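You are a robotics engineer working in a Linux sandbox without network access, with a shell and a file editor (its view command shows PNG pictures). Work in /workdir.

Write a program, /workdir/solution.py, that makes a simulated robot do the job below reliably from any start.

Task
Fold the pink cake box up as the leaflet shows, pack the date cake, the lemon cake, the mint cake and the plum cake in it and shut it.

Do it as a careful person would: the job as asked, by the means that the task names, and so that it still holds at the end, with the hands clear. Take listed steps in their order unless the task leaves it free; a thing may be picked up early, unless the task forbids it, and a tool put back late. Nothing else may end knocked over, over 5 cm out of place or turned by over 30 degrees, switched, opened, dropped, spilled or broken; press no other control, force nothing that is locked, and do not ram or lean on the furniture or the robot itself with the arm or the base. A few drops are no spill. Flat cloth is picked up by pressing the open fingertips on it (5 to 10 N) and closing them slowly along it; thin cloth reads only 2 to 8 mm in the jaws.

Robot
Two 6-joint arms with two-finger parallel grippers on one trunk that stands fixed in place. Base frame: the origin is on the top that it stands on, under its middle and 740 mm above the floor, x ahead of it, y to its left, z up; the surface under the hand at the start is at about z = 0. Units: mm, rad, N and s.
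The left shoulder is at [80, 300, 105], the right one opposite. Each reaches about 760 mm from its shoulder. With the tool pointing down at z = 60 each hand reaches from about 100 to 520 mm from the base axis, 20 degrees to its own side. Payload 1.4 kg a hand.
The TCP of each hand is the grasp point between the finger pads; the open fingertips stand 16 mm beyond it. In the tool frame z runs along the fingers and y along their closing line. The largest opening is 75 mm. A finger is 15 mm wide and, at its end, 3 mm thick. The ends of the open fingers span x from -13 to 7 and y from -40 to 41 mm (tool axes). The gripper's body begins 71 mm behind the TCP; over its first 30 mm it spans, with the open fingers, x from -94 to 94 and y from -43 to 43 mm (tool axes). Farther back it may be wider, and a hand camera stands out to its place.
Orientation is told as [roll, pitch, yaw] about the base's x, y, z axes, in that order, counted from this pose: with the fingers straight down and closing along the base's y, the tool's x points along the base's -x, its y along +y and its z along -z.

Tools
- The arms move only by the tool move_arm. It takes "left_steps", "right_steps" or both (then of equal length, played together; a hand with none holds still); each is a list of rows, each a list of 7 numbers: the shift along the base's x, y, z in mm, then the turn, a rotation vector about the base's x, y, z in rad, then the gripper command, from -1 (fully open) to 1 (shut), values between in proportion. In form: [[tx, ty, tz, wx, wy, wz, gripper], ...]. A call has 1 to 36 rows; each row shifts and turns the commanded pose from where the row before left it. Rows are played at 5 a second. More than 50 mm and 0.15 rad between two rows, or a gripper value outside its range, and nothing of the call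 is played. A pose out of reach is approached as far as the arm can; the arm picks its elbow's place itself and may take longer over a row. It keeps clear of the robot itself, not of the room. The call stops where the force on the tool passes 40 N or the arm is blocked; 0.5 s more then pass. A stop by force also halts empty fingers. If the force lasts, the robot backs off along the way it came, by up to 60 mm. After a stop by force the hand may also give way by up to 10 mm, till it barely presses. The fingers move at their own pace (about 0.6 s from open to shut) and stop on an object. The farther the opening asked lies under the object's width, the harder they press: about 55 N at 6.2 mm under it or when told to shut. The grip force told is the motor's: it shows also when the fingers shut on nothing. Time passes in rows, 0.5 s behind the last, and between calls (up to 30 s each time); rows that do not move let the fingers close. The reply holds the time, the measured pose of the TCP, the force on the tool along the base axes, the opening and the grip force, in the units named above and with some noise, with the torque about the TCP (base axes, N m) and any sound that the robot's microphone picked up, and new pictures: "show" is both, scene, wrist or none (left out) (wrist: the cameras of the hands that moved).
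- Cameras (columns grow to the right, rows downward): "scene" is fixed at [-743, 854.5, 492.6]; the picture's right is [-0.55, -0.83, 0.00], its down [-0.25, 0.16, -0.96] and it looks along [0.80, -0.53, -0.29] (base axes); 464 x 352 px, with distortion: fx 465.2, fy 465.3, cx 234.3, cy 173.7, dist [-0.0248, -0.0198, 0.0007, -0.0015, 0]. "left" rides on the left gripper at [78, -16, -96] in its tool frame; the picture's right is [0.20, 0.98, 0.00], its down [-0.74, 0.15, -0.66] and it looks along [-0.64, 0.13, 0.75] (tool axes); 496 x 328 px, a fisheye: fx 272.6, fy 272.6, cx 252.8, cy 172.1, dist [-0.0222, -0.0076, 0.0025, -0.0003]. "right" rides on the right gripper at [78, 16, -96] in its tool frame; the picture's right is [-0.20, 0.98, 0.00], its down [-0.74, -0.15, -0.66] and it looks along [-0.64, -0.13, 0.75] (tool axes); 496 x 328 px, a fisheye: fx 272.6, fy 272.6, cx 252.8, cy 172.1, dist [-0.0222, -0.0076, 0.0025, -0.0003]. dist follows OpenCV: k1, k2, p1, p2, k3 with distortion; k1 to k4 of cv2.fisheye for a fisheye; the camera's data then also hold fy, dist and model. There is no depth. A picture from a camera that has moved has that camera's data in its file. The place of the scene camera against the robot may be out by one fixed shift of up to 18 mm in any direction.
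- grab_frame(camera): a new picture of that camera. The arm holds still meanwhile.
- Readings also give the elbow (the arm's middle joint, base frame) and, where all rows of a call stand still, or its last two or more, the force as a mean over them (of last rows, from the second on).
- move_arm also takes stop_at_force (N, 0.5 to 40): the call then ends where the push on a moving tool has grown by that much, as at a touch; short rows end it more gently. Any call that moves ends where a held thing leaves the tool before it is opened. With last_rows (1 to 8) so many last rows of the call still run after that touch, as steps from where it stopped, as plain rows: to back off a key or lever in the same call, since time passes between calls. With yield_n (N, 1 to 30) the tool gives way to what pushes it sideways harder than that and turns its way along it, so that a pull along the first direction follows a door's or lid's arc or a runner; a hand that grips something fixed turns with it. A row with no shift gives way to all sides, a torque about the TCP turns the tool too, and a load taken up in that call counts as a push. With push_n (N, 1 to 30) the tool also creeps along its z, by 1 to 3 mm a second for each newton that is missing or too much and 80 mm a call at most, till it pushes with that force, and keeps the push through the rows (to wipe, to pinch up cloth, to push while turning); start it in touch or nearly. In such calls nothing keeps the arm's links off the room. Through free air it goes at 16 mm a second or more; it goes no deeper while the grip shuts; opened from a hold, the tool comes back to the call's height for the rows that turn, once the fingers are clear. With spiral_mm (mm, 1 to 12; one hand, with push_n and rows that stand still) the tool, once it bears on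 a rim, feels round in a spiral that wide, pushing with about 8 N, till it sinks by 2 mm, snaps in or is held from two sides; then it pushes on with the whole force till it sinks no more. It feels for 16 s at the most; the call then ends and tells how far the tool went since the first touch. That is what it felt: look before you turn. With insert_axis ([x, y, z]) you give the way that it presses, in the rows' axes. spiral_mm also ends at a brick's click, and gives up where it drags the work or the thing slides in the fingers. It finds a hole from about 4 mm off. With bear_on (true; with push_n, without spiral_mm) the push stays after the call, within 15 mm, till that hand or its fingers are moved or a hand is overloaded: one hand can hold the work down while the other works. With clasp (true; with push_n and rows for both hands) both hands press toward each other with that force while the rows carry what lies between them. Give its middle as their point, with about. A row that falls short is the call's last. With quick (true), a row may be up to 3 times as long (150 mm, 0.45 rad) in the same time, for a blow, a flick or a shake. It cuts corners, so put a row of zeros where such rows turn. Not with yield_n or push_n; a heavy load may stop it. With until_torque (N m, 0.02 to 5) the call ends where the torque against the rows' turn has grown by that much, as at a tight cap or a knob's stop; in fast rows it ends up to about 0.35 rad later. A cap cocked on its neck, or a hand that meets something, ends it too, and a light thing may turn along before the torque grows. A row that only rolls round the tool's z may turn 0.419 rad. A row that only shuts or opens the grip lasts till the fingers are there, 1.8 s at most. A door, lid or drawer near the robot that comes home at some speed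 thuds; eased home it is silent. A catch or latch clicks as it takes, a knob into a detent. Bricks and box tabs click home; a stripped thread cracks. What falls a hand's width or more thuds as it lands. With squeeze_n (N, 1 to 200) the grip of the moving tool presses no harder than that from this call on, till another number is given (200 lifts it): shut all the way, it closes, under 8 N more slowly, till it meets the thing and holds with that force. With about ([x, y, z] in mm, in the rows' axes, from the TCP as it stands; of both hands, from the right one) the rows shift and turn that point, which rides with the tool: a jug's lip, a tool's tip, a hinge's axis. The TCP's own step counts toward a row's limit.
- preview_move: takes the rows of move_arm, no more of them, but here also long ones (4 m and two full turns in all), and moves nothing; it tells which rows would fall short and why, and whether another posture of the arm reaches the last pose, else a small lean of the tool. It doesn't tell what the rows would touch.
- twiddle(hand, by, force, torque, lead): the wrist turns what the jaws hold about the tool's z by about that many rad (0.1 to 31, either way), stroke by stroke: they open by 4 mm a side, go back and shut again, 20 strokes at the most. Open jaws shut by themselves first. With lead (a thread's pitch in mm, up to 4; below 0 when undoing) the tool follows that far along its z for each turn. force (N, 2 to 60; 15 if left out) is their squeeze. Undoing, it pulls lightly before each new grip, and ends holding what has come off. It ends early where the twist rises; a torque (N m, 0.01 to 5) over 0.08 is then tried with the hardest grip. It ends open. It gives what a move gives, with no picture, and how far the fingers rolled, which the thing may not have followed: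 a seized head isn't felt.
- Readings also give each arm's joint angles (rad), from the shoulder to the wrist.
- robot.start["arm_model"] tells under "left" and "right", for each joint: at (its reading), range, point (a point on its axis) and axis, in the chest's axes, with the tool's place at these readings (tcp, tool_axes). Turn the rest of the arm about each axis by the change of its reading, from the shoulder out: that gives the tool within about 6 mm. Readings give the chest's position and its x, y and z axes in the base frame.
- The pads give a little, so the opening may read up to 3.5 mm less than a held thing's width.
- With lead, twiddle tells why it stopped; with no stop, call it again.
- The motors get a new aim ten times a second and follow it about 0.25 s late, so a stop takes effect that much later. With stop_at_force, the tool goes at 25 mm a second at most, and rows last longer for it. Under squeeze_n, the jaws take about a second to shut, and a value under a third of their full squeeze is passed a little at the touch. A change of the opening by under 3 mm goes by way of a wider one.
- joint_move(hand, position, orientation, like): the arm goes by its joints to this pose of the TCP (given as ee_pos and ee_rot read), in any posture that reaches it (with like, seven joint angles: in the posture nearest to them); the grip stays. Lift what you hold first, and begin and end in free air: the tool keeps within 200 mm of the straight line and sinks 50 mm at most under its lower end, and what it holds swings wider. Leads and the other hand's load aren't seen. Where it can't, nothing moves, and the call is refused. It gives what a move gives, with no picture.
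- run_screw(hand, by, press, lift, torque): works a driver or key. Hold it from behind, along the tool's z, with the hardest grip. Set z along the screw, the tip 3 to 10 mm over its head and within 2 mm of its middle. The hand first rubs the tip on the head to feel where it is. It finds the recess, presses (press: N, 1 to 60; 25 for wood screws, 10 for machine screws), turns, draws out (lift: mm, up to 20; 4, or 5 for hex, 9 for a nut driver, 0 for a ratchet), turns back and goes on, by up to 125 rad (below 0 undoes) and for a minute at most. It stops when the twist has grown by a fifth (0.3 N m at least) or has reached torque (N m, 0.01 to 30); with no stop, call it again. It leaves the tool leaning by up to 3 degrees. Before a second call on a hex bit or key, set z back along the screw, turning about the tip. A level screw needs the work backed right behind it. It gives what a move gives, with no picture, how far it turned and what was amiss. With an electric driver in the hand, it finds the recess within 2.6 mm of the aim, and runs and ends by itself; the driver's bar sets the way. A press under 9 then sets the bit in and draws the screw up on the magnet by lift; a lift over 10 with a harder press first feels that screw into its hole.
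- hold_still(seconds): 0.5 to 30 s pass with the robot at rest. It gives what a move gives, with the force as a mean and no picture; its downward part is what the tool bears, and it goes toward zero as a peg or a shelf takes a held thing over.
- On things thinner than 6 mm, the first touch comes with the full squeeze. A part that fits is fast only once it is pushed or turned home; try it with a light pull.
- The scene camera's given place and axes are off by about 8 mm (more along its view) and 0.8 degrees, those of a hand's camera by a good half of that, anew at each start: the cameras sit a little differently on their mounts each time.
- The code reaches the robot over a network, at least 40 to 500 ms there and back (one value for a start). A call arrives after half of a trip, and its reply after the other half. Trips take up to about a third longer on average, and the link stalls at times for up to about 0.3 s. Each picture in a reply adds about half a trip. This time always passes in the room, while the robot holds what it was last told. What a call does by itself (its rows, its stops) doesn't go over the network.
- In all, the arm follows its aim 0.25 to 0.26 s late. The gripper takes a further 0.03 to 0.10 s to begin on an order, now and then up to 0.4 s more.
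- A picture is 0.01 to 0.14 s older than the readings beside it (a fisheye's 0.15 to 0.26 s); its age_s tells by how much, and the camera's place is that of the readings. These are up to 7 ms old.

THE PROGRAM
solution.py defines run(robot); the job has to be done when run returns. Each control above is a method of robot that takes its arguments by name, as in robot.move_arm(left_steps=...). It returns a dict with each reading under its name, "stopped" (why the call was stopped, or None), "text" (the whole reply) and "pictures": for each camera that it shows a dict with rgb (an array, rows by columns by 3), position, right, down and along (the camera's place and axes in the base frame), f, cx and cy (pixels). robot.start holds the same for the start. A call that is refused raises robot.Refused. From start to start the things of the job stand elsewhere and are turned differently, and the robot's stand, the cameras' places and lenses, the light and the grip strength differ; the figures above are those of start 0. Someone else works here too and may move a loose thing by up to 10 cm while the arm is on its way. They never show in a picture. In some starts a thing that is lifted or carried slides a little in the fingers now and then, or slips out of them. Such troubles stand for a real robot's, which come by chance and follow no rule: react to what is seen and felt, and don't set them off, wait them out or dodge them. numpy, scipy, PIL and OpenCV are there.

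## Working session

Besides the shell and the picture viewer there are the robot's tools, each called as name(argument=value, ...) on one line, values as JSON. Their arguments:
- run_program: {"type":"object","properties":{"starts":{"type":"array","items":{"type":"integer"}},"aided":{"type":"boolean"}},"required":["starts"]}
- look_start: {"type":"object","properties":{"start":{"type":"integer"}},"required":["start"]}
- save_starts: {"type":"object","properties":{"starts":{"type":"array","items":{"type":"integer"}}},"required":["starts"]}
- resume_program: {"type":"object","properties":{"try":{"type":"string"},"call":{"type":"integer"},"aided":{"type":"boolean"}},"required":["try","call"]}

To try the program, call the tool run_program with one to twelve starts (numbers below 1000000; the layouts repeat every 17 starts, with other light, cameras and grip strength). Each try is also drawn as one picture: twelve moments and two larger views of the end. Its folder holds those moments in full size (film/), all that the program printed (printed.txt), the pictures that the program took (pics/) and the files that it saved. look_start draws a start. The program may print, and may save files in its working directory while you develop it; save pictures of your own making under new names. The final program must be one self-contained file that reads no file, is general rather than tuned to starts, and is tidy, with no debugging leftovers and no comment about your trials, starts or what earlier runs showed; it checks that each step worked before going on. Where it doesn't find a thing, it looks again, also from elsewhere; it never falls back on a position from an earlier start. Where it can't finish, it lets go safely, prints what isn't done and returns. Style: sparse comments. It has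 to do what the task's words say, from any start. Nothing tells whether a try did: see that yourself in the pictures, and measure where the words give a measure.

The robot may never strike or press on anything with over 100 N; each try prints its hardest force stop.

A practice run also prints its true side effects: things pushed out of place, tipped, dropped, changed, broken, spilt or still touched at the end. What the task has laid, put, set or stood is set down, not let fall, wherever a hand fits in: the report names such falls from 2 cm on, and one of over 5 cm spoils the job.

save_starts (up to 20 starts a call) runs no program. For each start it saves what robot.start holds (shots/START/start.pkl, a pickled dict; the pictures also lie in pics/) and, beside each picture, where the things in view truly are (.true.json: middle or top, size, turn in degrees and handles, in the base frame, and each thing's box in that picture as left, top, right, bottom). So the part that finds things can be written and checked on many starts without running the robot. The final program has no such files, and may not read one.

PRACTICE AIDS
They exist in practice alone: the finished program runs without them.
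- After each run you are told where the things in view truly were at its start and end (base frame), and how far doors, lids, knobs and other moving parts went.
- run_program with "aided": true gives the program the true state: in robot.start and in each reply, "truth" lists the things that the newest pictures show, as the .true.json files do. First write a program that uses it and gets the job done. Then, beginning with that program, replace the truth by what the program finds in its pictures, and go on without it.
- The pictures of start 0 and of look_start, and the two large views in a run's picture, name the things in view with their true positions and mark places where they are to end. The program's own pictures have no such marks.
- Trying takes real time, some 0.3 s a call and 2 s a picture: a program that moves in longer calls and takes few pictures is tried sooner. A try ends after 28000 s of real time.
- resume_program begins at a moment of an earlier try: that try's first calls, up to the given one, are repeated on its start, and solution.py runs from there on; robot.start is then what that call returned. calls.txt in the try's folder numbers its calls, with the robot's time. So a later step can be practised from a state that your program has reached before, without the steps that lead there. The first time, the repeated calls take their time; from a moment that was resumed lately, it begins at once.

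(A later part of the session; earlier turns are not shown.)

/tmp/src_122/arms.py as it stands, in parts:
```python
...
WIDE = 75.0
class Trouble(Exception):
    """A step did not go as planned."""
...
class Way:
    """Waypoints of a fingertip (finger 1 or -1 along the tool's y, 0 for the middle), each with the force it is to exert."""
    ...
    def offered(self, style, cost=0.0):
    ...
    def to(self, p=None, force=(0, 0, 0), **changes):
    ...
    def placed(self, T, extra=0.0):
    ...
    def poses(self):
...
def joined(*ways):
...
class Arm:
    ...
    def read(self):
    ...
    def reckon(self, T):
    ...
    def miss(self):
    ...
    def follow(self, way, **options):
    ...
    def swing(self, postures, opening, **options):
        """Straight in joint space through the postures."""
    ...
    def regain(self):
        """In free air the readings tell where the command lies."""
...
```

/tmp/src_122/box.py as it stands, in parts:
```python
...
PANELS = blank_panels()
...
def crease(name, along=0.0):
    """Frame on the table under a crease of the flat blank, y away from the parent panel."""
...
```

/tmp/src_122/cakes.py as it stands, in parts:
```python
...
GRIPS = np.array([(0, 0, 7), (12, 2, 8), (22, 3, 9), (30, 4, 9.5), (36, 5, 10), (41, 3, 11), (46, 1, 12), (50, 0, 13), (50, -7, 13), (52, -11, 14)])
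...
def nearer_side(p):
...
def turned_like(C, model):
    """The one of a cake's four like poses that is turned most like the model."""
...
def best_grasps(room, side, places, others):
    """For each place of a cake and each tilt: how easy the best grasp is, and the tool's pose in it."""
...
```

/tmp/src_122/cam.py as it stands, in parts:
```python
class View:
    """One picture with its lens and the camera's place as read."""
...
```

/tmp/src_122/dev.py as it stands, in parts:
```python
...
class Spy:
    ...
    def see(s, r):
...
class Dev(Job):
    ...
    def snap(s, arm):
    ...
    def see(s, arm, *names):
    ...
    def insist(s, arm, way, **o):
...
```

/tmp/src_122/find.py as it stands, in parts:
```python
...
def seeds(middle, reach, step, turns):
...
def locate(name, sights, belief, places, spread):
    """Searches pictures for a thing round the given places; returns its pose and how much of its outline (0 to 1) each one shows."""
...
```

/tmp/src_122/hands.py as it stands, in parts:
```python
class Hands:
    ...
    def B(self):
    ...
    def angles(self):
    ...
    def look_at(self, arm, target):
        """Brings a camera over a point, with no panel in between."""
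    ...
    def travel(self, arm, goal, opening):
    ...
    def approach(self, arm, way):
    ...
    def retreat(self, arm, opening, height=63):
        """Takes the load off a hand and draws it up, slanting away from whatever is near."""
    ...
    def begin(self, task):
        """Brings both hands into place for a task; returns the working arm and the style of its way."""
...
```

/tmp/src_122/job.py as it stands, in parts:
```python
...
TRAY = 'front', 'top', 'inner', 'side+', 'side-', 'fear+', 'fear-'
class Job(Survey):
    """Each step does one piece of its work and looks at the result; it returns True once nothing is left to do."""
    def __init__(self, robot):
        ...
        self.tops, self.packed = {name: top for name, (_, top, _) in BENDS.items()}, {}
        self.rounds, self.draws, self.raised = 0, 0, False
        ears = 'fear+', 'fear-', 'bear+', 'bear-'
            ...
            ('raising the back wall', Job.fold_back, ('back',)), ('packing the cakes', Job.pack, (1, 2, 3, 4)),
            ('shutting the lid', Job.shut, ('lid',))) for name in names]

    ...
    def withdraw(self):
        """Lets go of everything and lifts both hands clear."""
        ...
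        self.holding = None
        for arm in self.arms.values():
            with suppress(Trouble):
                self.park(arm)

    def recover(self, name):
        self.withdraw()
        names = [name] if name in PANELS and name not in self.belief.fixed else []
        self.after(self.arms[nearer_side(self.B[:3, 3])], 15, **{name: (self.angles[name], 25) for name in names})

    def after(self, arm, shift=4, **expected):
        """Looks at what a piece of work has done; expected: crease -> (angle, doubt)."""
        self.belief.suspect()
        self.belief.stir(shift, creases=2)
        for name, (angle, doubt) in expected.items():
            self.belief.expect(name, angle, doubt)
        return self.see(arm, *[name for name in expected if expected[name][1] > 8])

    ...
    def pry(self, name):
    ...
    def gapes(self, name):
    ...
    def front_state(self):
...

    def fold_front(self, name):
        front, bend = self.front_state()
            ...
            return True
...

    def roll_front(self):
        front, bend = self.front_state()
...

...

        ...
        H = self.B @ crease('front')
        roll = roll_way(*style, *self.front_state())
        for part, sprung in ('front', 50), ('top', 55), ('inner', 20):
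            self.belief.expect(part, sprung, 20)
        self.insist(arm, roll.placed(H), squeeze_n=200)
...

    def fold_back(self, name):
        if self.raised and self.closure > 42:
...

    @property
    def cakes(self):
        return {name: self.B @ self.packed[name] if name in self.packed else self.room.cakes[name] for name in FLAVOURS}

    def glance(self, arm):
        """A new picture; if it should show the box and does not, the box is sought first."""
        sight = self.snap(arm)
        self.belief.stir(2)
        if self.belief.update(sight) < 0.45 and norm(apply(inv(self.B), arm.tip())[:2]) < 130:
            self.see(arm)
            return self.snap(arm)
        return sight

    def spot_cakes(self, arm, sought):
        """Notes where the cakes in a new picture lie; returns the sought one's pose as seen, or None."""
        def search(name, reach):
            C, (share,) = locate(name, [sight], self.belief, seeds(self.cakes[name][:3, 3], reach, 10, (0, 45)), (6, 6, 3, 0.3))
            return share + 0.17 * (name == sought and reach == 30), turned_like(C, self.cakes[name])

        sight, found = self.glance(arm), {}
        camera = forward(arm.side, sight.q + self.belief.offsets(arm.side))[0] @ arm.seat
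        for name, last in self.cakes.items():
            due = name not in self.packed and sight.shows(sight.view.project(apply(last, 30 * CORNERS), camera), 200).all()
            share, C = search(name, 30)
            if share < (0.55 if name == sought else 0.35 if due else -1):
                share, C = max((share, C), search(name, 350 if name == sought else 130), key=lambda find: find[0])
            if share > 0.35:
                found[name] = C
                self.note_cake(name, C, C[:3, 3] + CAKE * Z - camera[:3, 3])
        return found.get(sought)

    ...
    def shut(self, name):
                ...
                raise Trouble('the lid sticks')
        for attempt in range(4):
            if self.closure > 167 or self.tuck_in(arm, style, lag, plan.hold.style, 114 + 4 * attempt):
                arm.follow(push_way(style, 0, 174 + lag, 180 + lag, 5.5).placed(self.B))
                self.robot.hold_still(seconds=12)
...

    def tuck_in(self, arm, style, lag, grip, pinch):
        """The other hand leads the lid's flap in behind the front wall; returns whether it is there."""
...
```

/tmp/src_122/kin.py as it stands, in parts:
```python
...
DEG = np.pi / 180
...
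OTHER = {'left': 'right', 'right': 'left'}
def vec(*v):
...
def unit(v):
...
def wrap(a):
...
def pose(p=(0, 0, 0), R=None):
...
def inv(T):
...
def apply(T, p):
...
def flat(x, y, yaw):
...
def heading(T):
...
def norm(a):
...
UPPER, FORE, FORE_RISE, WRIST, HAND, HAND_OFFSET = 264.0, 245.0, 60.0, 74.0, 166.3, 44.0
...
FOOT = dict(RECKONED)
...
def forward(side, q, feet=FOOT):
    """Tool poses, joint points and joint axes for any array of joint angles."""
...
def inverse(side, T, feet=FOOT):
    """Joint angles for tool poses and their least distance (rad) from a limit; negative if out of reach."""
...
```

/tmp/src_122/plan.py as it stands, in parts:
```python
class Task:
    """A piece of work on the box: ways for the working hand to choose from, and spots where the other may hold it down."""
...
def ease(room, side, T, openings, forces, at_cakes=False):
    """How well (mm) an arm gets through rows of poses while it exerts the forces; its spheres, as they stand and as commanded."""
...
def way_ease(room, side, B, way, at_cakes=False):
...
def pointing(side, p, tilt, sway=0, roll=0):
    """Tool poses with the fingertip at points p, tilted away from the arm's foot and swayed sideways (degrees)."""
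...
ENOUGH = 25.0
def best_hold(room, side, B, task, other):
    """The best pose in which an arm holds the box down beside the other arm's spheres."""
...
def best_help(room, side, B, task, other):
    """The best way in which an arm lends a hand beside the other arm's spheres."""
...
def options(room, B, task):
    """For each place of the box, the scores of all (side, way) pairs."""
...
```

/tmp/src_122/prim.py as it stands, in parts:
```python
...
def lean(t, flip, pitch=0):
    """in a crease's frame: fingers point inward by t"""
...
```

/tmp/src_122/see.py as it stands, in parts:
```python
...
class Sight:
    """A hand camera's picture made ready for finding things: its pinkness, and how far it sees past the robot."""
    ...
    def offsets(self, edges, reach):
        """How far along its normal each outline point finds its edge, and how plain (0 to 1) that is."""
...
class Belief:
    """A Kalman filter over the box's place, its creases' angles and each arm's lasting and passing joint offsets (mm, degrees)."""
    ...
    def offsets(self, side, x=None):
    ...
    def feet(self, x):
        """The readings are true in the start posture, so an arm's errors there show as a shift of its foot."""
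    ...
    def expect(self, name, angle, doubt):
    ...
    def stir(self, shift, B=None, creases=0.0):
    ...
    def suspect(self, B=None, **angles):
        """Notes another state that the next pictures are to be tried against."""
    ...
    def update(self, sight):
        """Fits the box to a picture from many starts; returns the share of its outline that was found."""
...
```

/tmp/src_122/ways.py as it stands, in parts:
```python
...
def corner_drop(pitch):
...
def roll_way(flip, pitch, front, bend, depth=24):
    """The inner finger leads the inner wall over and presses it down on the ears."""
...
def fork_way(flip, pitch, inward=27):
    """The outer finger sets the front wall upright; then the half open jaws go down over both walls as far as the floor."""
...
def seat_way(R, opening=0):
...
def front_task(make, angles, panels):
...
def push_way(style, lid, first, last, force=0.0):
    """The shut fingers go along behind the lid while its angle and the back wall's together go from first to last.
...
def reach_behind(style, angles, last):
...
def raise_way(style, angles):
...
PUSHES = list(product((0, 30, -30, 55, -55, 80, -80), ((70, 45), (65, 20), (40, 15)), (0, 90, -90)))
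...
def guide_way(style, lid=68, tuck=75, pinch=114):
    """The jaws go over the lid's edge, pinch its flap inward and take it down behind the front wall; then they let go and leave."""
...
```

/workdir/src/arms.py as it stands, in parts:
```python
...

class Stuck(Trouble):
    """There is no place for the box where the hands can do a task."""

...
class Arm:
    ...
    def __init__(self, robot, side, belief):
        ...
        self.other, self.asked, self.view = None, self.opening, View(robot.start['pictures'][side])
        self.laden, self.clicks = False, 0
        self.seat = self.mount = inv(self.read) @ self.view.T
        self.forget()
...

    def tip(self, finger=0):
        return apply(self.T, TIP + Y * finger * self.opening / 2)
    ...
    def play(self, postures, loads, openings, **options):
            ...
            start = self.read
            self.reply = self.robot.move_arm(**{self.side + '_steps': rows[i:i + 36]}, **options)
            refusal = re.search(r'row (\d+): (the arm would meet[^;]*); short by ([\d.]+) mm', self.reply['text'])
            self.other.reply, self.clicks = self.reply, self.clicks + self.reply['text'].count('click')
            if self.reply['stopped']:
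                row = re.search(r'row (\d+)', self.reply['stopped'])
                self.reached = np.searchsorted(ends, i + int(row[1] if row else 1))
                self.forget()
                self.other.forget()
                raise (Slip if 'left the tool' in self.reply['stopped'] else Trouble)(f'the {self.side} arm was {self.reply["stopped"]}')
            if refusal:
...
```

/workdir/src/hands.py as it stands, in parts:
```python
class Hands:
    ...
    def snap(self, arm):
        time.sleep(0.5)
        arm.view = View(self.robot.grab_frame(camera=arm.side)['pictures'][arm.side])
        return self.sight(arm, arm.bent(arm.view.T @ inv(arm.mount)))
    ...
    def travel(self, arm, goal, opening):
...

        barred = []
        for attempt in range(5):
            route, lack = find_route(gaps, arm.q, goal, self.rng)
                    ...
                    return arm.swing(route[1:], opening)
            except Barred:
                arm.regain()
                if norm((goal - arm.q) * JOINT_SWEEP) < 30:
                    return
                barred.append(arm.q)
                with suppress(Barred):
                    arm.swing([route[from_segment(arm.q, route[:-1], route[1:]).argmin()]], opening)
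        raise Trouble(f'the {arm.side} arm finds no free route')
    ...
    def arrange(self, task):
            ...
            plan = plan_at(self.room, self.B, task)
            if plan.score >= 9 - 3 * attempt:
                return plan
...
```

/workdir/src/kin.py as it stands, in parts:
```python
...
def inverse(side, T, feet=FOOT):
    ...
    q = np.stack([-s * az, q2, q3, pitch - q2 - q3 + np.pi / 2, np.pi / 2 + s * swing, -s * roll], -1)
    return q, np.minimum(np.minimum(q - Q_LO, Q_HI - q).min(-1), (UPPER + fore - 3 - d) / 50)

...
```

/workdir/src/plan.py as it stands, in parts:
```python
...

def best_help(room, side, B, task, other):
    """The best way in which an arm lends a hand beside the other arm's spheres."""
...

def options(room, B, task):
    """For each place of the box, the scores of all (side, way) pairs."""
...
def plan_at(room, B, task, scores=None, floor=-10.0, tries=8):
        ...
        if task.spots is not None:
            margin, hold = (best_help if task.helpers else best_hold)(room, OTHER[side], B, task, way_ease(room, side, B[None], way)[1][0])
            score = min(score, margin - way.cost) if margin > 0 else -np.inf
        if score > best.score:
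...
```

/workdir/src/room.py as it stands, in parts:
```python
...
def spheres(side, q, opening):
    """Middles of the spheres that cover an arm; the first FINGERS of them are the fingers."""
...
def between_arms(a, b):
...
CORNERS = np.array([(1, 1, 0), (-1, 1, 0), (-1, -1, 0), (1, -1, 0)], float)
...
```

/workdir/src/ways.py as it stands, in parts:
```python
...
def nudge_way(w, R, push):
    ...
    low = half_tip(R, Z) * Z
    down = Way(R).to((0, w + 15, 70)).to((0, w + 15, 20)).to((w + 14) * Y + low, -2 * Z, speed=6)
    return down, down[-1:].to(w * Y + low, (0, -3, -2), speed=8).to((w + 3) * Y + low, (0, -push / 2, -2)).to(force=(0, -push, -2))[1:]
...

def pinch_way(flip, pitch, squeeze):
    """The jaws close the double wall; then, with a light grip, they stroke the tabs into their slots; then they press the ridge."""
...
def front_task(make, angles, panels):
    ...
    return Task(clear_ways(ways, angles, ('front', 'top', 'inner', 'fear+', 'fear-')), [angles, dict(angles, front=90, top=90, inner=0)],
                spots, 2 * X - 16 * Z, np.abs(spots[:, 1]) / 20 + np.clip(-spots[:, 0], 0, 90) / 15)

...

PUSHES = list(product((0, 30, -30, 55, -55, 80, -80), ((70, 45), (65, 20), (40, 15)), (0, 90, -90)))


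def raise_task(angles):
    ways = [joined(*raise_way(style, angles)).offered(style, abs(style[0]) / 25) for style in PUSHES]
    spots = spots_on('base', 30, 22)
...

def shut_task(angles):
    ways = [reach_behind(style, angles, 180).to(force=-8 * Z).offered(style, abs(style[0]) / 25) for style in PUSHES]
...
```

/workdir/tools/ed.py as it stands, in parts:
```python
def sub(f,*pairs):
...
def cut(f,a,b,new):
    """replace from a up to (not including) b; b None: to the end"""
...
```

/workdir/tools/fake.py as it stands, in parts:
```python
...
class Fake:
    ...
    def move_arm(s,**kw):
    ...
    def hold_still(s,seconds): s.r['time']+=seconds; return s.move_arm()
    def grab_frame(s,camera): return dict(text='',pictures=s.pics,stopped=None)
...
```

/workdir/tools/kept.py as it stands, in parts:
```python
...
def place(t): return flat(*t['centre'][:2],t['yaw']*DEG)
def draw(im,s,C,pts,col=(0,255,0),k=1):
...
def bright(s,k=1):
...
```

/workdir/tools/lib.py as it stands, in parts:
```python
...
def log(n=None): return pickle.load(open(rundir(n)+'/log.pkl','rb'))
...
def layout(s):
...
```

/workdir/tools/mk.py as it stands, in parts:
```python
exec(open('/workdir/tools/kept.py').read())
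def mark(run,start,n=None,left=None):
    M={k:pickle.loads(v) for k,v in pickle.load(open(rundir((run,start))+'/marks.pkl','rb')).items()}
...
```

```bash
cd /workdir && grep -A22 "#181 ins" runs/122_start12/printed.txt | cut -c1-150; echo; grep -B8 -A3 "#188 heard" runs/122_start13/printed.txt | cut -c1-150;  echo; grep -B14 -A10 "#188 heard" runs/122_start20/printed.txt | cut -c1-170
```

```text
   #181 ins (241,106,23) front 34 top 37 inner 2 fear+ 72 fear- 72 miss [-0.  0. -1.] F [ 2. -2.  3.] o40
   #182 see l 0.72 h0.6 (241,106,23) d(-3,-2,-0.1) front 34(-7~2) top 37(+7~2) side+ 71(+8~2) side- 72(+8~2)
   #185 ins (241,106,22) front 91 top 71 inner 8 fear+ 115 fear- 114 miss [-5.  1.  7.] F [  2.  -0. -10.] o38
   #188 ins (241,106,22) front 91 top 85 inner 13 fear+ 110 fear- 109 miss [ 0. -1. 18.] F [ -3.  -2. -20.] o34
   #190 ins (241,106,22) front 90 top 89 inner 10 fear+ 107 fear- 90 miss [-3.  0. -4.] F [ 2. -0. -2.] o52
   #192 ins (241,106,22) front 90 top 98 inner 40 fear+ 90 fear- 90 miss [ -2.   6. -13.] F [ 0.  2. -3.] o39
   #194 ins (241,106,22) front 90 top 97 inner 56 fear+ 90 fear- 90 miss [-4.  7.  0.] F [  0.   1. -12.] o30
   #196 ins (241,106,22) front 90 top 70 inner 111 fear+ 90 fear- 90 miss [ 3.  8. -6.] F [-0. -1.  5.] o9
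   #198 ins (241,106,22) front 90 top 72 inner 109 fear+ 90 fear- 90 miss [4. 5. 3.] F [ -1.   0. -21.] o9
   #200 ins (241,106,22) front 90 top 70 inner 108 fear+ 90 fear- 90 miss [-1. -2. -1.] F [ 0. -1.  1.] o30
   #202 ins (242,106,22) front 90 top 70 inner 108 fear+ 90 fear- 90 miss [-0. -1. -1.] F [-0.  0.  2.] o6
   #203 see l 0.47 h5.0 (242,106,22) d(-3,-1,0.9) front 90(+0~20) top 70(+20~8) inner 108(-18~20) side+ 88(-9~3) fear+ 90(-23~2) side- 88(-8~3) fear- 
   #205 see l 0.69 h3.1 (242,106,22) d(-1,-0,0.8) front 90(-2~1) top 70(+20~7) inner 108(-17~13) fear+ 90(-25~2) fear- 90(-20~2)
   #207 see l 0.56 h3.1 (242,106,22) d(-1,-0,0.8) front 90(-2~1) top 70(+20~7) inner 108(-17~13) fear+ 90(-25~2) fear- 90(-20~2)
   #209 see l 0.59 h13.7 (242,106,22) d(-1,-0,0.8) front 90(-2~6) top 70(+20~9) inner 108(-17~14) fear+ 90(-25~6) fear- 90(-20~6)
   #211 see l 0.67 h2.3 (242,106,22) d(-2,0,0.5) front 90(-1~2) top 70(+22~9) inner 108(-19~9) fear+ 90(-24~11) fear- 90(-12~9)
   #213 see l 0.69 h2.0 (242,106,22) d(-2,1,0.7) front 90(-1~1) top 70(+17~8) inner 107(-15~8) fear- 90(-8~4)
 again fold_front front #213 t670 cpu106 
  plan fold_front 0s (240,106,23) left z[ 0.  0. -1.] x[-0. -1.  0.] 25 
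   #217 see l 0.54 h1.3 (242,106,22) d(-2,1,0.7) front 51(+38~1) top 52(+35~8) inner 59(+33~8)
   #219 see l 0.41 h2.5 (242,106,22) d(-2,1,0.7) front 51(+38~1) top 52(+35~8) inner 59(+33~8) side- 83(+10~1)
   #221 see l 0.61 h6.6 (242,106,22) d(-2,1,0.7) front 51(+38~3) top 52(+35~9) inner 59(+33~9)
   #223 see l 0.46 h15.8 (242,106,22) d(-2,1,0.7) front 51(+38~7) top 52(+35~11) inner 59(+33~11) side- 83(+10~7)

  plan roll_front 1s (283,-111,-64) right 1 -15 24 hold [-216.   16.]
   #174 see r 0.81 h0.4 (283,-110,-63) d(1,0,-0.5)
   #176 ins (283,-110,-63) front 78 top 82 inner 11 fear+ 109 fear- 110 miss [-8. -4.  8.] F [  2.   1. -10.] o38
   #179 ins (283,-111,-63) front 91 top 98 inner 41 fear+ 92 fear- 92 miss [ -4.  -9. -10.] F [ 1. -2. -3.] o34
   #181 ins (283,-111,-63) front 90 top 98 inner 56 fear+ 90 fear- 90 miss [ -5. -11.  -1.] F [ -1.   1. -12.] o30
   #183 ins (283,-111,-63) front 90 top 76 inner 105 fear+ 90 fear- 90 miss [  1. -13.  -2.] F [1. 1. 2.] o9
   #185 ins (284,-111,-63) front 90 top 79 inner 101 fear+ 90 fear- 90 miss [  1. -10.   1.] F [ -1.  -1. -18.] o9
   #187 ins (284,-111,-63) front 90 top 80 inner 99 fear+ 90 fear- 90 miss [ 2. -2.  0.] F [1. 0. 1.] o30
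   #188 heard: click, click
   #189 ins (284,-111,-63) front 89 top 82 inner 97 fear+ 90 fear- 90 miss [-1. -1.  2.] F [-0.  0.  1.] o6
   #190 see r 0.61 h5.0 (284,-111,-63) d(-1,-0,-0.5) front 89(+1~20) top 82(+8~8) inner 97(-7~20) fear+ 90(-20~2) fear- 90(-20~2)
   #192 see r 0.77 h4.5 (284,-111,-63) d(0,4,0.1) front 89(-1~1) top 82(+9~7) inner 97(-4~18) fear- 90(-19~2)

  plan pry 0s (321,-112,-53) right z[-0.3  0.1 -1. ] x[ 1.   0.  -0.3] 10 16 hold [-18.   0.]
   #157 see r 0.83 h0.3 (317,-121,-53) d(-2,5,-0.8)
   #162 see r 0.72 h0.5 (317,-121,-53) d(-3,7,-1.2) front 16(-1~1) top 31(+1~2)
  plan roll_front 1s (321,-115,-54) right 1 -15 18 hold [-242.  -16.]
   #167 see r 0.75 h0.5 (317,-122,-53) d(-4,9,-1.1)
   #169 ins (317,-122,-53) front 87 top 72 inner 13 fear+ 109 fear- 110 miss [-10.  -2.   8.] F [  2.   2. -10.] o38
   #172 ins (317,-122,-53) front 90 top 98 inner 43 fear+ 91 fear- 91 miss [ -5. -11. -15.] F [ 1. -2. -4.] o34
   #174 ins (317,-122,-53) front 90 top 98 inner 56 fear+ 90 fear- 90 miss [ -5. -13.  -1.] F [  1.  -0. -10.] o30
   #175 stopped in row 4 (left hand): the force on the tool passed its limit at 40 N (the readings are from after the stop)
  TROUBLE #175 the right arm was stopped in row 4 (left hand): the force on the tool passed its limit at  ['fold_front', 'roll_front', 'insist', 'insist', 'follow', 'play
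   #180 see r 0.68 h0.4 (297,-95,-55) d(-1,7,0.8) front 90(+2~1) inner 101(-68~20) fear- 90(-22~2)
  plan roll_front 1s (302,-90,-54) right 1 -15 23 hold [-190.  -16.]
   #184 see r 0.56 h1.4 (297,-95,-55) d(-1,7,0.8) inner 100(-67~20) fear+ 90(-20~2) fear- 90(-22~2)
   #186 see r 0.65 h0.2 (297,-95,-55) d(-3,7,0.6) top 79(+42~10) inner 100(-33~12) fear- 90(-22~2)
   #188 heard: click, click
   #189 ins (297,-95,-55) front 90 top 80 inner 99 fear+ 90 fear- 90 miss [ 21.  -4. -20.] F [-0.  1. -1.] o37
   #192 ins (298,-95,-55) front 90 top 81 inner 98 fear+ 91 fear- 91 miss [ 35.  -3. -10.] F [-7. -1. -8.] o34
   #194 ins (298,-95,-55) front 90 top 81 inner 98 fear+ 91 fear- 91 miss [41. -3. 17.] F [ -9.   2. -16.] o28
   #196 ins (298,-95,-55) front 90 top 81 inner 98 fear+ 90 fear- 90 miss [14. -1.  7.] F [-3.  2. -0.] o0
   #198 ins (298,-95,-55) front 90 top 82 inner 97 fear+ 90 fear- 90 miss [29. -6. -1.] F [ -7.   0. -25.] o0
   #200 ins (292,-87,-55) front 89 top 82 inner 97 fear+ 90 fear- 90 miss [ 6. -6. -2.] F [-2.  2.  2.] o30
   #202 ins (297,-94,-55) front 89 top 86 inner 93 fear+ 90 fear- 90 miss [-4. -1.  0.] F [-0.  0.  2.] o6
   #203 see r 0.61 h5.0 (297,-94,-55) d(-3,7,0.6) front 89(+1~20) inner 93(-3~20) fear+ 90(-20~3) fear- 90(-22~3)
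   #205 see r 0.73 h2.2 (297,-94,-55) d(-1,7,0.4) front 89(+0~2) inner 93(-4~9) fear+ 90(-20~3) fear- 90(-22~3)
   #207 see r 0.51 h2.2 (297,-94,-55) d(-1,7,0.4) front 89(+0~2) inner 93(-4~9) fear+ 90(-20~3) fear- 90(-22~3)
```

```bash
cd /workdir && cat > /tmp/e1.py <<'EOF'
exec(open('/workdir/tools/ed.py').read())
sub('kin', "(UPPER + fore - 3 - d) / 50", "(UPPER + fore - 6 - d) / 50")
sub('ways', "down = Way(R).to((0, w + 15, 70)).to((0, w + 15, 20)).to((w + 14) * Y + low, -2 * Z, speed=6)",
 "down = Way(R).to((0, w + 21, 70)).to((0, w + 21, 20)).to((w + 21) * Y + low, -2 * Z, speed=6)",
 "spots, 2 * X - 16 * Z,", "spots, 2 * X - 14 * Z,",
 '''def pinch_way(flip, pitch, squeeze):''', '''def straddle_way(flip, pitch):
    return Way(lean(0, flip, pitch), 44).to((0, -5, 85)).to((0, -7, 18 + corner_drop(pitch)), speed=12)


def pinch_way(flip, pitch, squeeze):''',
 '''PUSHES = list(product((0, 30, -30, 55, -55, 80, -80), ((70, 45), (65, 20), (40, 15)), (0, 90, -90)))
''', '''def push_styles(angles):
    tilts = [pair for pair in ((70, 45), (65, 20), (40, 15)) if pair[0] + angles['back'] + angles['lid'] > 80]
    return product((0, 30, -30, 55, -55, 80, -80), tilts, (0, 90, -90))
''',
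 "ways = [joined(*raise_way(style, angles)).offered(style, abs(style[0]) / 25) for style in PUSHES]",
 "ways = [joined(*raise_way(style, angles)).offered(style, abs(style[0]) / 25) for style in push_styles(angles)]")
cut('ways', 'def shut_task(angles):', None, '''def guide_offers(*state, spurned=()):
    return [joined(*guide_way(style, *state)).offered(style, abs(style[0] - 33) / 4 + abs(style[2] + 10) / 15 + 30 * (style[1:] in spurned))
            for style in product((33, 25, 44), (0, 1), (-45, -30, -15, 0, 15, 28))]


def shut_task(angles):
    ways = [reach_behind(style, angles, 180).to(force=-8 * Z).offered(style, abs(style[0]) / 25) for style in push_styles(angles)]
    task = Task(ways, [angles, dict(angles, back=90)], vec(70, 0, 60)[None])
    task.helpers = guide_offers()
    return task
''')
cut('plan', 'def best_help(', 'def options(', '''def best_help(room, side, B, ways, other):
    """The best of the ways in which an arm may lend a hand beside the other arm's spheres."""
    margin, P = ease(room, side, B @ np.array([way.poses() for way in ways]), 55, 0 * Z)
    ok = margin > 0
    margin[ok] = np.minimum(margin[ok], between_arms(P[ok, :, None, 0], other[:, 0]).min((-1, -2)) + 5)
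    best = np.argmax(np.minimum(margin, ENOUGH) - np.array([way.cost for way in ways]) + 100 * (margin > 0) + 100 * ok)
    return margin[best], ways[best]


''')
sub('plan', '''            margin, hold = (best_help if task.helpers else best_hold)(room, OTHER[side], B, task, way_ease(room, side, B[None], way)[1][0])
''', '''            worker = way_ease(room, side, B[None], way)[1][0]
            margin, hold = best_help(room, OTHER[side], B, task.helpers, worker) if task.helpers else best_hold(room, OTHER[side], B, task, worker)
''')
sub('arms', '''class Stuck(Trouble):''', '''class Blocked(Trouble):
    """An arm has fallen too far behind its command."""


class Stuck(Trouble):''',
 "self.laden, self.clicks = False, 0\n", "self.laden, self.clicks = False, 0\n",
 '''            self.reply = self.robot.move_arm(**{self.side + '_steps': rows[i:i + 36]}, **options)
''', '''            self.reply = self.other.reply = self.heard(self.robot.move_arm(**{self.side + '_steps': rows[i:i + 36]}, **options))
''',
 '''            self.other.reply, self.clicks = self.reply, self.clicks + self.reply['text'].count('click')
            if self.reply['stopped']:
                row = re.search(r'row (\\d+)', self.reply['stopped'])
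''', '''            why = self.reply['stopped']
            if why:
                row = re.search(r'row (\\d+)', why)
''',
 '''raise (Slip if 'left the tool' in self.reply['stopped'] else Trouble)(f'the {self.side} arm was {self.reply["stopped"]}')''',
 '''raise (Slip if 'left the tool' in why else Blocked if 'blocked' in why else Trouble)(f'the {self.side} arm was {why}')''',
 '''    def tip(self, finger=0):''', '''    def heard(self, reply):
        self.clicks += reply['text'].count('click')
        return reply

    def wait(self, seconds):
        self.heard(self.robot.hold_still(seconds=seconds))

    def tip(self, finger=0):''')
sub('hands', "View(self.robot.grab_frame(camera=arm.side)['pictures'][arm.side])", "View(arm.heard(self.robot.grab_frame(camera=arm.side))['pictures'][arm.side])",
 '''        barred = []
        for attempt in range(5):''', '''        barred, press = [], Way(points=[arm.other.at])
        for attempt in range(5):''',
 '''            except Barred:
                arm.regain()
''', '''            except (Barred, Blocked) as error:
                if isinstance(error, Barred):
                    arm.regain()
                elif self.holding is arm.other:
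                    arm.other.follow(press)
''',
 "                with suppress(Barred):\n                    arm.swing([route[", "                with suppress(Barred, Blocked):\n                    arm.swing([route[",
 "if plan.score >= 9 - 3 * attempt:", "if plan.score >= 9 + 4 * min(self.setbacks, 2) - 4 * attempt:")
sub('survey', '''        for arm in self.arms.values():
            for x in 60, -150:
                with suppress(Trouble):
                    self.look_at(arm, apply(self.B, x * X))
                    sights.append(self.snap(arm))
                    self.belief.update(sights[-1])
''', '''        for arm in self.arms.values():
            with suppress(Trouble):
                self.travel(arm.other, lookouts[arm.other], WIDE)
            for x in 60, -150:
                with suppress(Trouble):
                    self.look_at(arm, apply(self.B, x * X))
                    sights.append(self.snap(arm))
                    self.belief.update(sights[-1])
''')
EOF
python3 /tmp/e1.py; sed -i 's/self.robot.hold_still(seconds=\([0-9]*\))/arm.wait(\1)/' src/job.py; grep -n "wait(" src/job.py; grep -h "blocked" runs/12*/printed.txt | grep -v TROUBLE | sed 's/#[0-9]*//; s/row [0-9]*/row/' | cut -c1-200 | sort | uniq -c | sort -rn | head; grep -h -B3 -A2 "#29 .*would meet" runs/122_start*/printed.txt | cut -c1-200 | head -30
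```

```text
96:        arm.wait(6)
119:        arm.wait(5)
160:        arm.wait(30)
195:        arm.wait(7)
386:                arm.wait(12)
389:            arm.wait(15)
      7     stopped in row (left hand): the arm was blocked (hand on something outside)
      4     stopped in row (left hand): the arm was blocked
      1 EXP the left arm was stopped in row (left hand): the arm was blocked (hand on something outside); the commanded pose is now the measured one
      1     stopped in row (right hand): the arm was blocked (hand on something outside)
   #24 see l 0.87 h0.5 (259,211,31) d(2,-2,-0.9)
   #26 see l 0.90 h0.4 (259,211,31) d(2,-1,-0.6)
   #28 see r 0.91 h0.5 (259,211,31) d(2,-1,-0.4)
   #29 right hand out of reach, approached as far as the arm can: row 4 (row 4: the arm would meet the other arm; short by 24.0 mm and 0.052 rad)
   #32 see r 0.77 h0.4 (259,211,31) d(2,-2,-0.3)
survey (449,-164,177) (617,165,56) [([446.0, -161.0], 176.0), ([621.0, 165.0], -125.0)] [ 66. 298. 104.]
```

```bash
cd /workdir && cat > /tmp/e2.py <<'EOF'
exec(open('/workdir/tools/ed.py').read())
sub('arms', "Blocked if 'blocked' in why else", "Blocked if 'blocked' in why and 'outside' not in why else",
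 '"""An arm has fallen too far behind its command."""', '"""An arm has fallen too far behind its command, though it touches nothing."""')
sub('job', "self.rounds, self.draws, self.raised = 0, 0, False", "self.rounds, self.pinches, self.pushes, self.raised = 0, 0, 0, False",
 """            ('shutting the lid', Job.shut, ('lid',)))""", """            ('putting the cake board back', Job.restore, ('board',)), ('shutting the lid', Job.shut, ('lid',)))""")
cut('job', '    def recover(self, name):', '    def after(', '''    def recover(self, name):
        self.withdraw()
        expected = {name: (self.angles[name], 25)} if name in PANELS and name not in self.belief.fixed else {}
        if name == 'front':
            self.belief.suspect(front=90, top=85, inner=95)
        elif name == 'back':
            expected.update(lid=(self.angles['lid'], 12))
        elif name == 'lid':
            expected.update(back=(55, 20), lid=(35, 25), tuck=(self.angles['tuck'], 12))
        self.after(self.arms[nearer_side(self.B[:3, 3])], 15, **expected)

''')
cut('job', '    def fold_front(self, name):', '    def roll_front(', '''    @property
    def clicked(self):
        return sum(arm.clicks for arm in self.arms.values()) >= 2

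    def front_shut(self):
        return all(self.front_state() > vec(75, 150))

    def fold_front(self, name):
        if self.front_shut() and (self.clicked or self.pinches > 2):
            for part in TRAY:
                self.belief.expect(part, 90, 0.5)
            return True
        if self.front_shut():
            arm, style = self.begin(front_task(lambda *style: joined(straddle_way(*style), seat_way(lean(0, *style))), self.angles, ('base', 'lid')))
            if self.see_front(arm):
                self.approach(arm, straddle_way(*style).placed(self.B @ crease(name)))
            if self.front_shut():
                arm.follow(straddle_way(*style).placed(self.B @ crease(name)))
                self.lock_front(arm, style, self.B @ crease(name))
            return
        if not self.gapes(name):
            self.pry(name)
        if self.gapes(name):
            self.roll_front()

    def see_front(self, arm):
        self.belief.suspect(front=50, top=50, inner=55)
        return self.after(arm, front=(90, 20), top=(85, 8), inner=(95, 8 if self.clicked else 20), **dict.fromkeys(('fear+', 'fear-'), (90, 8)))

''')
sub('job', "        roll = roll_way(*style, *self.front_state())\n", "        roll = roll_way(*style, *self.front_state())\n        arm.clicks = arm.other.clicks = self.pinches = 0\n")
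cut('job', '        arm.wait(30)', '    def fold_back(', '''        if self.clicked:
            self.retreat(arm, WIDE, 90)
            return self.see_front(arm)
        arm.wait(30)
        for inward in 27, 32, 29:
            over, down = fork_way(*style, inward)
            self.insist(arm, over.placed(H))
            if arm.miss[2] < 5:
                self.insist(arm, down.placed(H))
                break
            self.insist(arm, roll[-2:-1].placed(H))
        self.lock_front(arm, style, H)

    def lock_front(self, arm, style, H):
        if arm.tip()[2] > 27:
            raise Trouble('the jaws sit on the front wall')
        self.pinches += 1
        for squeeze in 6, 7 + 4 * self.pinches:
            close, stroke, leave = pinch_way(*style, squeeze)
            self.insist(arm, close.placed(H), squeeze_n=200)
            for _ in range(3):
                if arm.opening > 10.5:
                    self.insist(arm, joined(fork_way(*style)[1][-1:], close).placed(H))
            self.insist(arm, joined(stroke, leave[:2]).placed(H), squeeze_n=squeeze)
            if self.clicked:
                break
        self.insist(arm, joined(leave[2:], seat_way(lean(0, *style), 6)).placed(H), squeeze_n=200)
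        self.see_front(arm)

''')
cut('job', '    def glance(self, arm):', '    def spot_cakes(', '''    def glance(self, arm):
        """A new picture; if it should show the box and does not, the box is sought first."""
        sight, here = self.snap(arm), Way(points=[arm.at])
        self.belief.stir(2)
        if self.belief.update(sight) < 0.45 and norm(apply(inv(self.B), arm.tip())[:2]) < 130:
            self.see(arm)
            self.approach(arm, here)
            return self.snap(arm)
        return sight

''')
cut('job', '        for attempt in range(4):\n            if self.closure > 167', '                arm.follow(push_way(style, 0, 174', '''        spurned = []
        for attempt in range(5):
            if self.closure > 167 or self.tuck_in(arm, push_way(style, 0, 164 + lag, 173 + lag, 4), 114 + 3 * attempt, spurned):
''')
cut('job', '    def tuck_in(', None, '''    def tuck_in(self, arm, push, pinch, spurned):
        """The other hand leads the lid's flap in behind the front wall; returns whether it is there."""
        guide, state = arm.other, (self.closure - 90, self.angles['tuck'], pinch)
        pusher = spheres(arm.side, np.vstack([arm.q, arm.reckon(arm.command), inverse(arm.side, push.placed(self.B).poses())[0]]), 0)
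        grip = best_help(self.room, guide.side, self.B, guide_offers(*state, spurned=spurned), pusher[:, None])[1].style
        over, down, leave = (way.placed(self.B) for way in guide_way(grip, *state))
        self.approach(guide, over)
        try:
            self.insist(guide, joined(over, down), squeeze_n=20)
            if guide.miss[2] < 10:
                with suppress(Barred):
                    arm.follow(push.placed(self.B))
            self.insist(guide, leave)
        except Barred:
            spurned.append(grip[1:])
            self.insist(guide, over[1::-1])
        self.belief.suspect(lid=78, tuck=62)
        self.belief.suspect(lid=66)
        self.after(guide, lid=(84, 8), tuck=(93, 8))
        return self.closure > 168 and self.angles['tuck'] > 78
''')
EOF
python3 /tmp/e2.py; sed -n '/def roll_front/,/def fold_back/p' src/job.py | head -40; grep -h "^survey" runs/122*/printed.txt | cut -c1-130
```

```text
    def roll_front(self):
        front, bend = self.front_state()
        broken = all(self.front_state() > BROKEN - self.setbacks)

        def whole(*style):
            first = [roll_way(*style, front, bend)] if broken else [crimp_way(*style, front, bend), roll_way(*style, 35, 38)]
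            return joined(*first, *fork_way(*style), seat_way(lean(0, *style)))

        arm, style = self.begin(front_task(whole, self.angles, ('base', 'lid') if broken else ('base',)))
        if not broken:
            self.insist(arm, crimp_way(*style, front, bend).placed(self.B @ crease('front')), squeeze_n=28)
            self.after(arm, front=(35, 12), top=(38, 15))
            if any(self.front_state() < BROKEN):
                return
            self.approach(arm, roll_way(*style, *self.front_state()).placed(self.B @ crease('front')))
        H = self.B @ crease('front')
        roll = roll_way(*style, *self.front_state())
        arm.clicks = arm.other.clicks = self.pinches = 0
        for part, sprung in ('front', 50), ('top', 55), ('inner', 20):
            self.belief.expect(part, sprung, 20)
        self.insist(arm, roll.placed(H), squeeze_n=200)
        if self.clicked:
            self.retreat(arm, WIDE, 90)
            return self.see_front(arm)
        arm.wait(30)
        for inward in 27, 32, 29:
            over, down = fork_way(*style, inward)
            self.insist(arm, over.placed(H))
            if arm.miss[2] < 5:
                self.insist(arm, down.placed(H))
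                break
            self.insist(arm, roll[-2:-1].placed(H))
        self.lock_front(arm, style, H)

    def lock_front(self, arm, style, H):
        if arm.tip()[2] > 27:
            raise Trouble('the jaws sit on the front wall')
        self.pinches += 1
        for squeeze in 6, 7 + 4 * self.pinches:
            close, stroke, leave = pinch_way(*style, squeeze)
survey (378,-184,167) (511,204,44) [([376.0, -179.0], 167.0), ([518.0, 201.0], -140.0)] [ 66. 296. 103.]
survey (449,-164,177) (617,165,56) [([446.0, -161.0], 176.0), ([621.0, 165.0], -125.0)] [ 66. 298. 104.]
survey (563,-173,174) (610,237,72) [([559.0, -163.0], 174.0), ([623.0, 256.0], -107.0)] [ 62. 303. 104.]
survey (224,-558,119) (578,-473,3) [([578.0, -474.0], -176.0), ([220.0, -560.0], 120.0)] [ 78. 299. 107.]
survey (617,-166,-172) (661,189,63) [([602.0, -153.0], -172.0), ([675.0, 219.0], 157.0)] [ 66. 303. 101.]
survey (612,-169,174) (731,127,39) [([597.0, -164.0], 173.0)] [ 40. 303. 106.]
survey (515,-153,177) (651,135,50) [([503.0, -147.0], 176.0)] [ 63. 293. 103.]
survey (310,-592,128) (578,-337,15) [([311.0, -592.0], 129.0), ([582.0, -353.0], -76.0)] [ 71. 297. 104.]
survey (687,-138,175) (728,226,3) [([675.0, -134.0], 174.0)] [ 61. 297. 103.]
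survey (604,-168,174) (724,119,38) [([597.0, -164.0], 173.0)] [ 40. 305. 108.]
survey (610,-166,177) (570,84,90) [([605.0, -155.0], 177.0), ([574.0, 83.0], 180.0)] [ 85. 301. 102.]
survey (538,-160,177) (657,176,41) [([539.0, -149.0], 177.0)] [ 49. 302. 107.]
```

```bash
cd /workdir && cat tools/kept.py; cat > /tmp/b1.py <<'EOF'
exec(open('/workdir/tools/lib.py').read()); exec(open('/workdir/tools/mk.py').read())
for rs in [(122,16),(122,32),(122,33),(122,14),(122,2),(122,5),(122,20)]:
    L=log(rs); o=[]
    for e in L:
        if 'keep' in e and e['n']>40:
            t=[t for t in e.get('truth',[]) if t['name']=='cake board']
            if t: o.append(e['n'])
    print(rs,len(L),o)
EOF
python3 /tmp/b1.py
```

```text
exec(open('/workdir/tools/lib.py').read()); exec(open('/workdir/tools/data.py').read())
def kept(n):
    """kept views of a run; .C = calibrated camera pose, .C0 = as read"""
    K=[r['keep']|{'n':r['n']} for r in log(n) if 'keep' in r]; out=[]
    for k in K:
        last=[x for x in K if x['side']==k['side']][-1]
        v=View.__new__(View); v.__dict__.update(k['view'])
        s=Sight(v,k['side'],k['q'],last['seat'],75,np.array([[0,0,-500.,1]])); s.range=np.minimum(s.range,k['range'])
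        s.C=forward(s.side,s.q+last['offsets'])[0]@last['seat']; s.C0=forward(s.side,s.q)[0]@last['seat']; s.tag=k['tag']; s.things=k['things']; s.n=k['n']; s.mount=k['mount']; out.append(s)
    return out
def place(t): return flat(*t['centre'][:2],t['yaw']*DEG)
def draw(im,s,C,pts,col=(0,255,0),k=1):
    for a,b in zip(pts,np.roll(pts,1,0)):
        uv=s.view.project(np.linspace(a,b,12),C)
        uv=uv[uv[:,0]>-5000]
        if len(uv): cv2.polylines(im,[np.round(((uv+.5)*k-.5)*8).astype(np.int32)],False,col,1,cv2.LINE_AA,3)
def bright(s,k=1):
    im=bgr(s.view.rgb).astype(float); im=np.clip(im*150/np.percentile(im.max(-1),70),0,255).astype(np.uint8)
    return im if k==1 else cv2.resize(im,None,fx=k,fy=k,interpolation=cv2.INTER_CUBIC)
(122, 16) 144 [46, 50, 52, 54, 56, 58, 69, 72, 74, 77, 97, 99, 102, 109, 111, 114, 121, 132, 139]
(122, 32) 126 [42, 44, 46, 66, 76, 79, 81, 93, 100, 107, 114, 121]
(122, 33) 188 [55, 57, 59, 61, 65, 69, 71, 73, 93, 97, 99, 101, 103, 105, 115, 118, 120, 122, 126, 128, 130, 132, 144, 146, 164, 166, 168, 170, 173, 175, 177, 180]
(122, 14) 465 [380, 382, 392, 402, 407, 409, 419, 425, 427, 429, 434, 436]
(122, 2) 471 [401, 407, 417, 427, 437]
(122, 5) 446 [359, 365, 384, 394, 404, 414]
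(122, 20) 430 [369, 371, 381, 391, 401]
```

```bash
cd /workdir && cat > /tmp/b2.py <<'EOF'
exec(open('/workdir/tools/lib.py').read()); exec(open('/workdir/tools/mk.py').read())
def shots(rs,lo=0):
    for e in log(rs):
        if 'keep' in e and e['n']>lo:
            t=[t for t in e.get('truth',[]) if t['name']=='cake board']
            k=e['keep']
            if t and 'post' in k:
                b=Belief(); b.__dict__.update(pickle.loads(k['post'])); 
                v=View.__new__(View); v.__dict__.update(k['view'])
                s=Sight(v,k['side'],k['q'],k['seat'],75,np.array([[0,0,-500.,1]])); s.range=k['range']
                yield e['n'],s,b,place(t[0])
if __name__=='__main__':
  ims=[]
  for rs in [(122,16),(122,33),(122,14),(122,5)]:
    for n,s,b,T in list(shots(rs,23))[::3]:
        FOOT.update(b.feet(b.x))
        C=forward(s.side,s.q+b.offsets(s.side))[0]@s.seat
        F,sh=locate('board',[s],b,seeds(T[:3,3],80,10,range(0,90,10)),(6,6,0,0.05)); F=turned_like(F,T)
        print(rs,n,'cam',C[:3,3].round(),'err',(F-T)[:2,3].round(),round(wrap(heading(F)-heading(T))/DEG),sh)
        im=bright(s); draw(im,s,C,apply(T,85*CORNERS+9*Z)); draw(im,s,C,apply(F,85*CORNERS+9*Z),(0,0,255)); ims.append(im)
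  ims=ims[::3][:9]
  cv2.imwrite('view/a.png',np.vstack([np.hstack(ims[i:i+3]) for i in range(0,len(ims)//3*3,3)]))
EOF
python3 /tmp/b2.py
```

```text
(122, 16) 32 cam [530. 131. 149.] err [-26. -22.] 2 [0.28]
(122, 16) 54 cam [531.   4. 239.] err [-1. -6.] 2 [0.5]
(122, 16) 69 cam [628.  94.  89.] err [ 66. -42.] 43 [0.12]
(122, 16) 77 cam [552. 126.  99.] err [18. -3.] 0 [0.26]
(122, 16) 102 cam [527. 205. 156.] err [0. 1.] 0 [0.43]
(122, 16) 114 cam [600. 252. 133.] err [  9. -16.] -17 [0.15]
(122, 16) 139 cam [584.  39. 196.] err [ 3. -0.] 1 [0.43]
(122, 33) 32 cam [560. 137. 197.] err [ 3. -3.] -1 [0.3]
(122, 33) 57 cam [527. 168. 225.] err [ 6. -3.] -1 [0.4]
(122, 33) 65 cam [458. 213.  75.] err [ 7. -6.] 1 [0.23]
(122, 33) 73 cam [508. 187. 120.] err [ 2. -4.] -1 [0.35]
(122, 33) 103 cam [539.   3. 182.] err [ 4. -8.] -1 [0.39]
(122, 33) 118 cam [560. 205. 106.] err [10. -6.] 1 [0.24]
(122, 33) 126 cam [547. 221. 188.] err [-3.  2.] 3 [0.25]
(122, 33) 132 cam [561. 128. 171.] err [3. 4.] 0 [0.2]
(122, 33) 164 cam [572.  92. 169.] err [-20. -10.] -2 [0.12]
(122, 33) 170 cam [659. 138. 134.] err [ 8. -8.] 0 [0.11]
(122, 33) 177 cam [584.   5. 179.] err [-3. -5.] -4 [0.27]
(122, 14) 380 cam [566. 142. 173.] err [-5. -3.] 0 [0.31]
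(122, 14) 402 cam [542. 224. 100.] err [-12.  -3.] 9 [0.23]
(122, 14) 419 cam [566. 279.  99.] err [-24.   0.] 11 [0.17]
(122, 14) 429 cam [483.  63. 155.] err [-6. -7.] -1 [0.5]
(122, 5) 359 cam [568. 221. 191.] err [-4. -0.] 1 [0.3]
(122, 5) 394 cam [530. 221.  94.] err [6. 0.] 0 [0.24]
```

View /workdir/view/a.png

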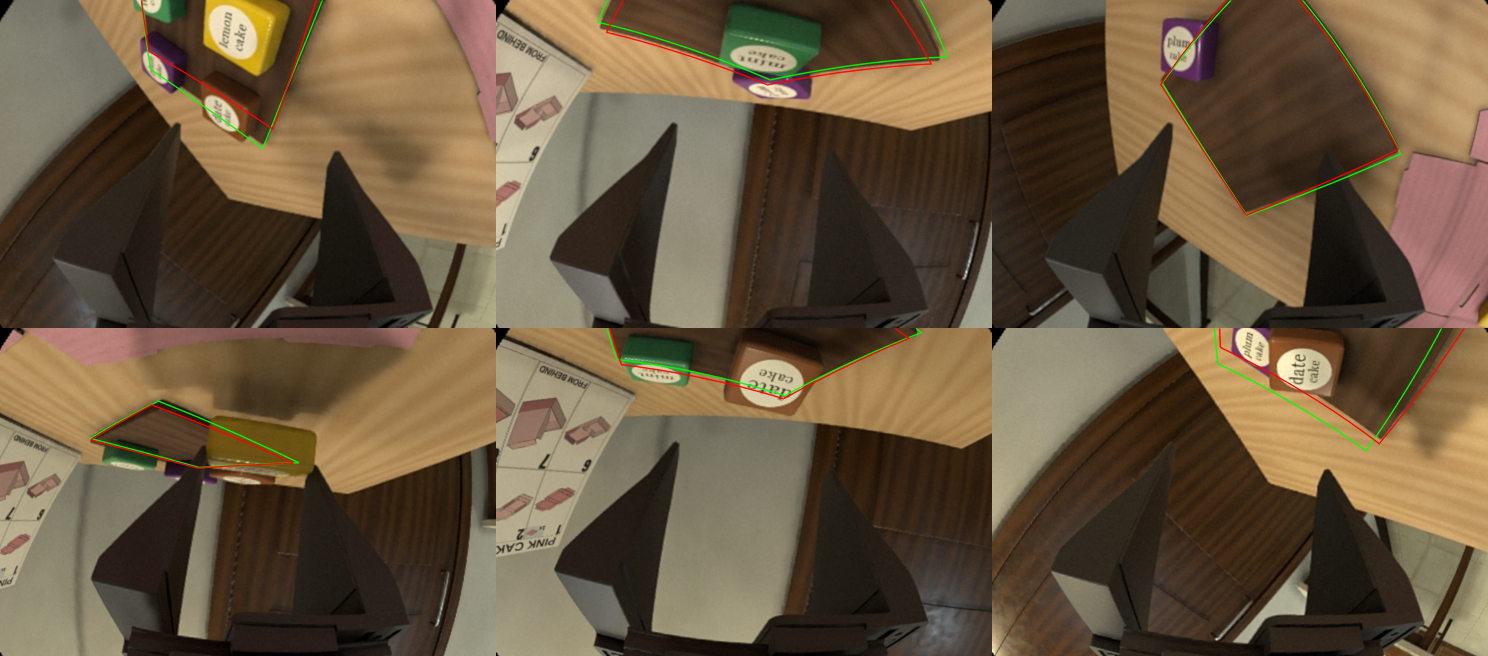

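```bash
cd /workdir && cat > /tmp/b3.py <<'EOF'
exec(open('/workdir/tools/lib.py').read()); exec(open('/workdir/tools/mk.py').read())
room,B=layout(15)
for roll in 90,-90,0:
  for tilt in 10,20,30,40,45,50,55,60,63,66,70:
    r=np.arange(400,780,2.); p=FOOT['left']*(1,1,0)+np.outer(r,unit((1,-.1,0)))+3.5*Z
    T=pointing('left',p,tilt,0,roll)
    m,P=ease(room,'left',T[:,None],0,vec(0,4,-2.5),True)
    print(roll,tilt,r[m>2].min(initial=999),r[m>2].max(initial=0),r[m>8].max(initial=0),m.max().round())
for a in 0,15,30,45:
    r=np.arange(560,720,2.); C=pose(FOOT['left']*(1,1,0)+9*Z)@flat(r,0*r,a*DEG+0*r)
    room.board=C[0]@pose(-9*Z)
    m=best_grasps(room,'left',C,[])[0]
    print(a,[r[m[:,k]>2].max(initial=0) for k in range(len(GRIPS))])
EOF
python3 /tmp/b3.py
```

```text
90 10 400.0 548.0 546.0 68.0
90 20 400.0 594.0 594.0 60.0
90 30 400.0 640.0 638.0 50.0
90 40 400.0 682.0 682.0 37.0
90 45 400.0 702.0 700.0 30.0
90 50 400.0 720.0 718.0 22.0
90 55 400.0 734.0 734.0 15.0
90 60 400.0 748.0 0.0 6.0
90 63 999.0 0.0 0.0 1.0
90 66 999.0 0.0 0.0 -4.0
90 70 999.0 0.0 0.0 -3.0
-90 10 400.0 548.0 546.0 68.0
-90 20 400.0 594.0 594.0 60.0
-90 30 400.0 640.0 638.0 50.0
-90 40 400.0 682.0 682.0 37.0
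-90 45 400.0 702.0 700.0 30.0
-90 50 400.0 720.0 718.0 22.0
-90 55 400.0 734.0 734.0 15.0
-90 60 400.0 748.0 0.0 6.0
-90 63 999.0 0.0 0.0 1.0
-90 66 999.0 0.0 0.0 -4.0
-90 70 999.0 0.0 0.0 -3.0
0 10 400.0 504.0 502.0 74.0
0 20 400.0 550.0 548.0 64.0
0 30 400.0 598.0 596.0 43.0
0 40 400.0 644.0 642.0 21.0
0 45 400.0 666.0 664.0 9.0
0 50 999.0 0.0 0.0 -0.0
0 55 999.0 0.0 0.0 -2.0
0 60 999.0 0.0 0.0 -3.0
0 63 999.0 0.0 0.0 -4.0
0 66 999.0 0.0 0.0 -8.0
0 70 999.0 0.0 0.0 -5.0
0 [np.float64(0.0), np.float64(0.0), np.float64(0.0), np.float64(562.0), np.float64(602.0), np.float64(640.0), np.float64(664.0), np.float64(682.0), np.float64(690.0), np.float64(702.0)]
15 [np.float64(0.0), np.float64(0.0), np.float64(0.0), np.float64(0.0), np.float64(596.0), np.float64(636.0), np.float64(660.0), np.float64(676.0), np.float64(684.0), np.float64(694.0)]
30 [np.float64(0.0), np.float64(0.0), np.float64(0.0), np.float64(0.0), np.float64(576.0), np.float64(612.0), np.float64(642.0), np.float64(658.0), np.float64(664.0), np.float64(674.0)]
45 [np.float64(0.0), np.float64(0.0), np.float64(0.0), np.float64(0.0), np.float64(0.0), np.float64(572.0), np.float64(600.0), np.float64(624.0), np.float64(626.0), np.float64(640.0)]
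```

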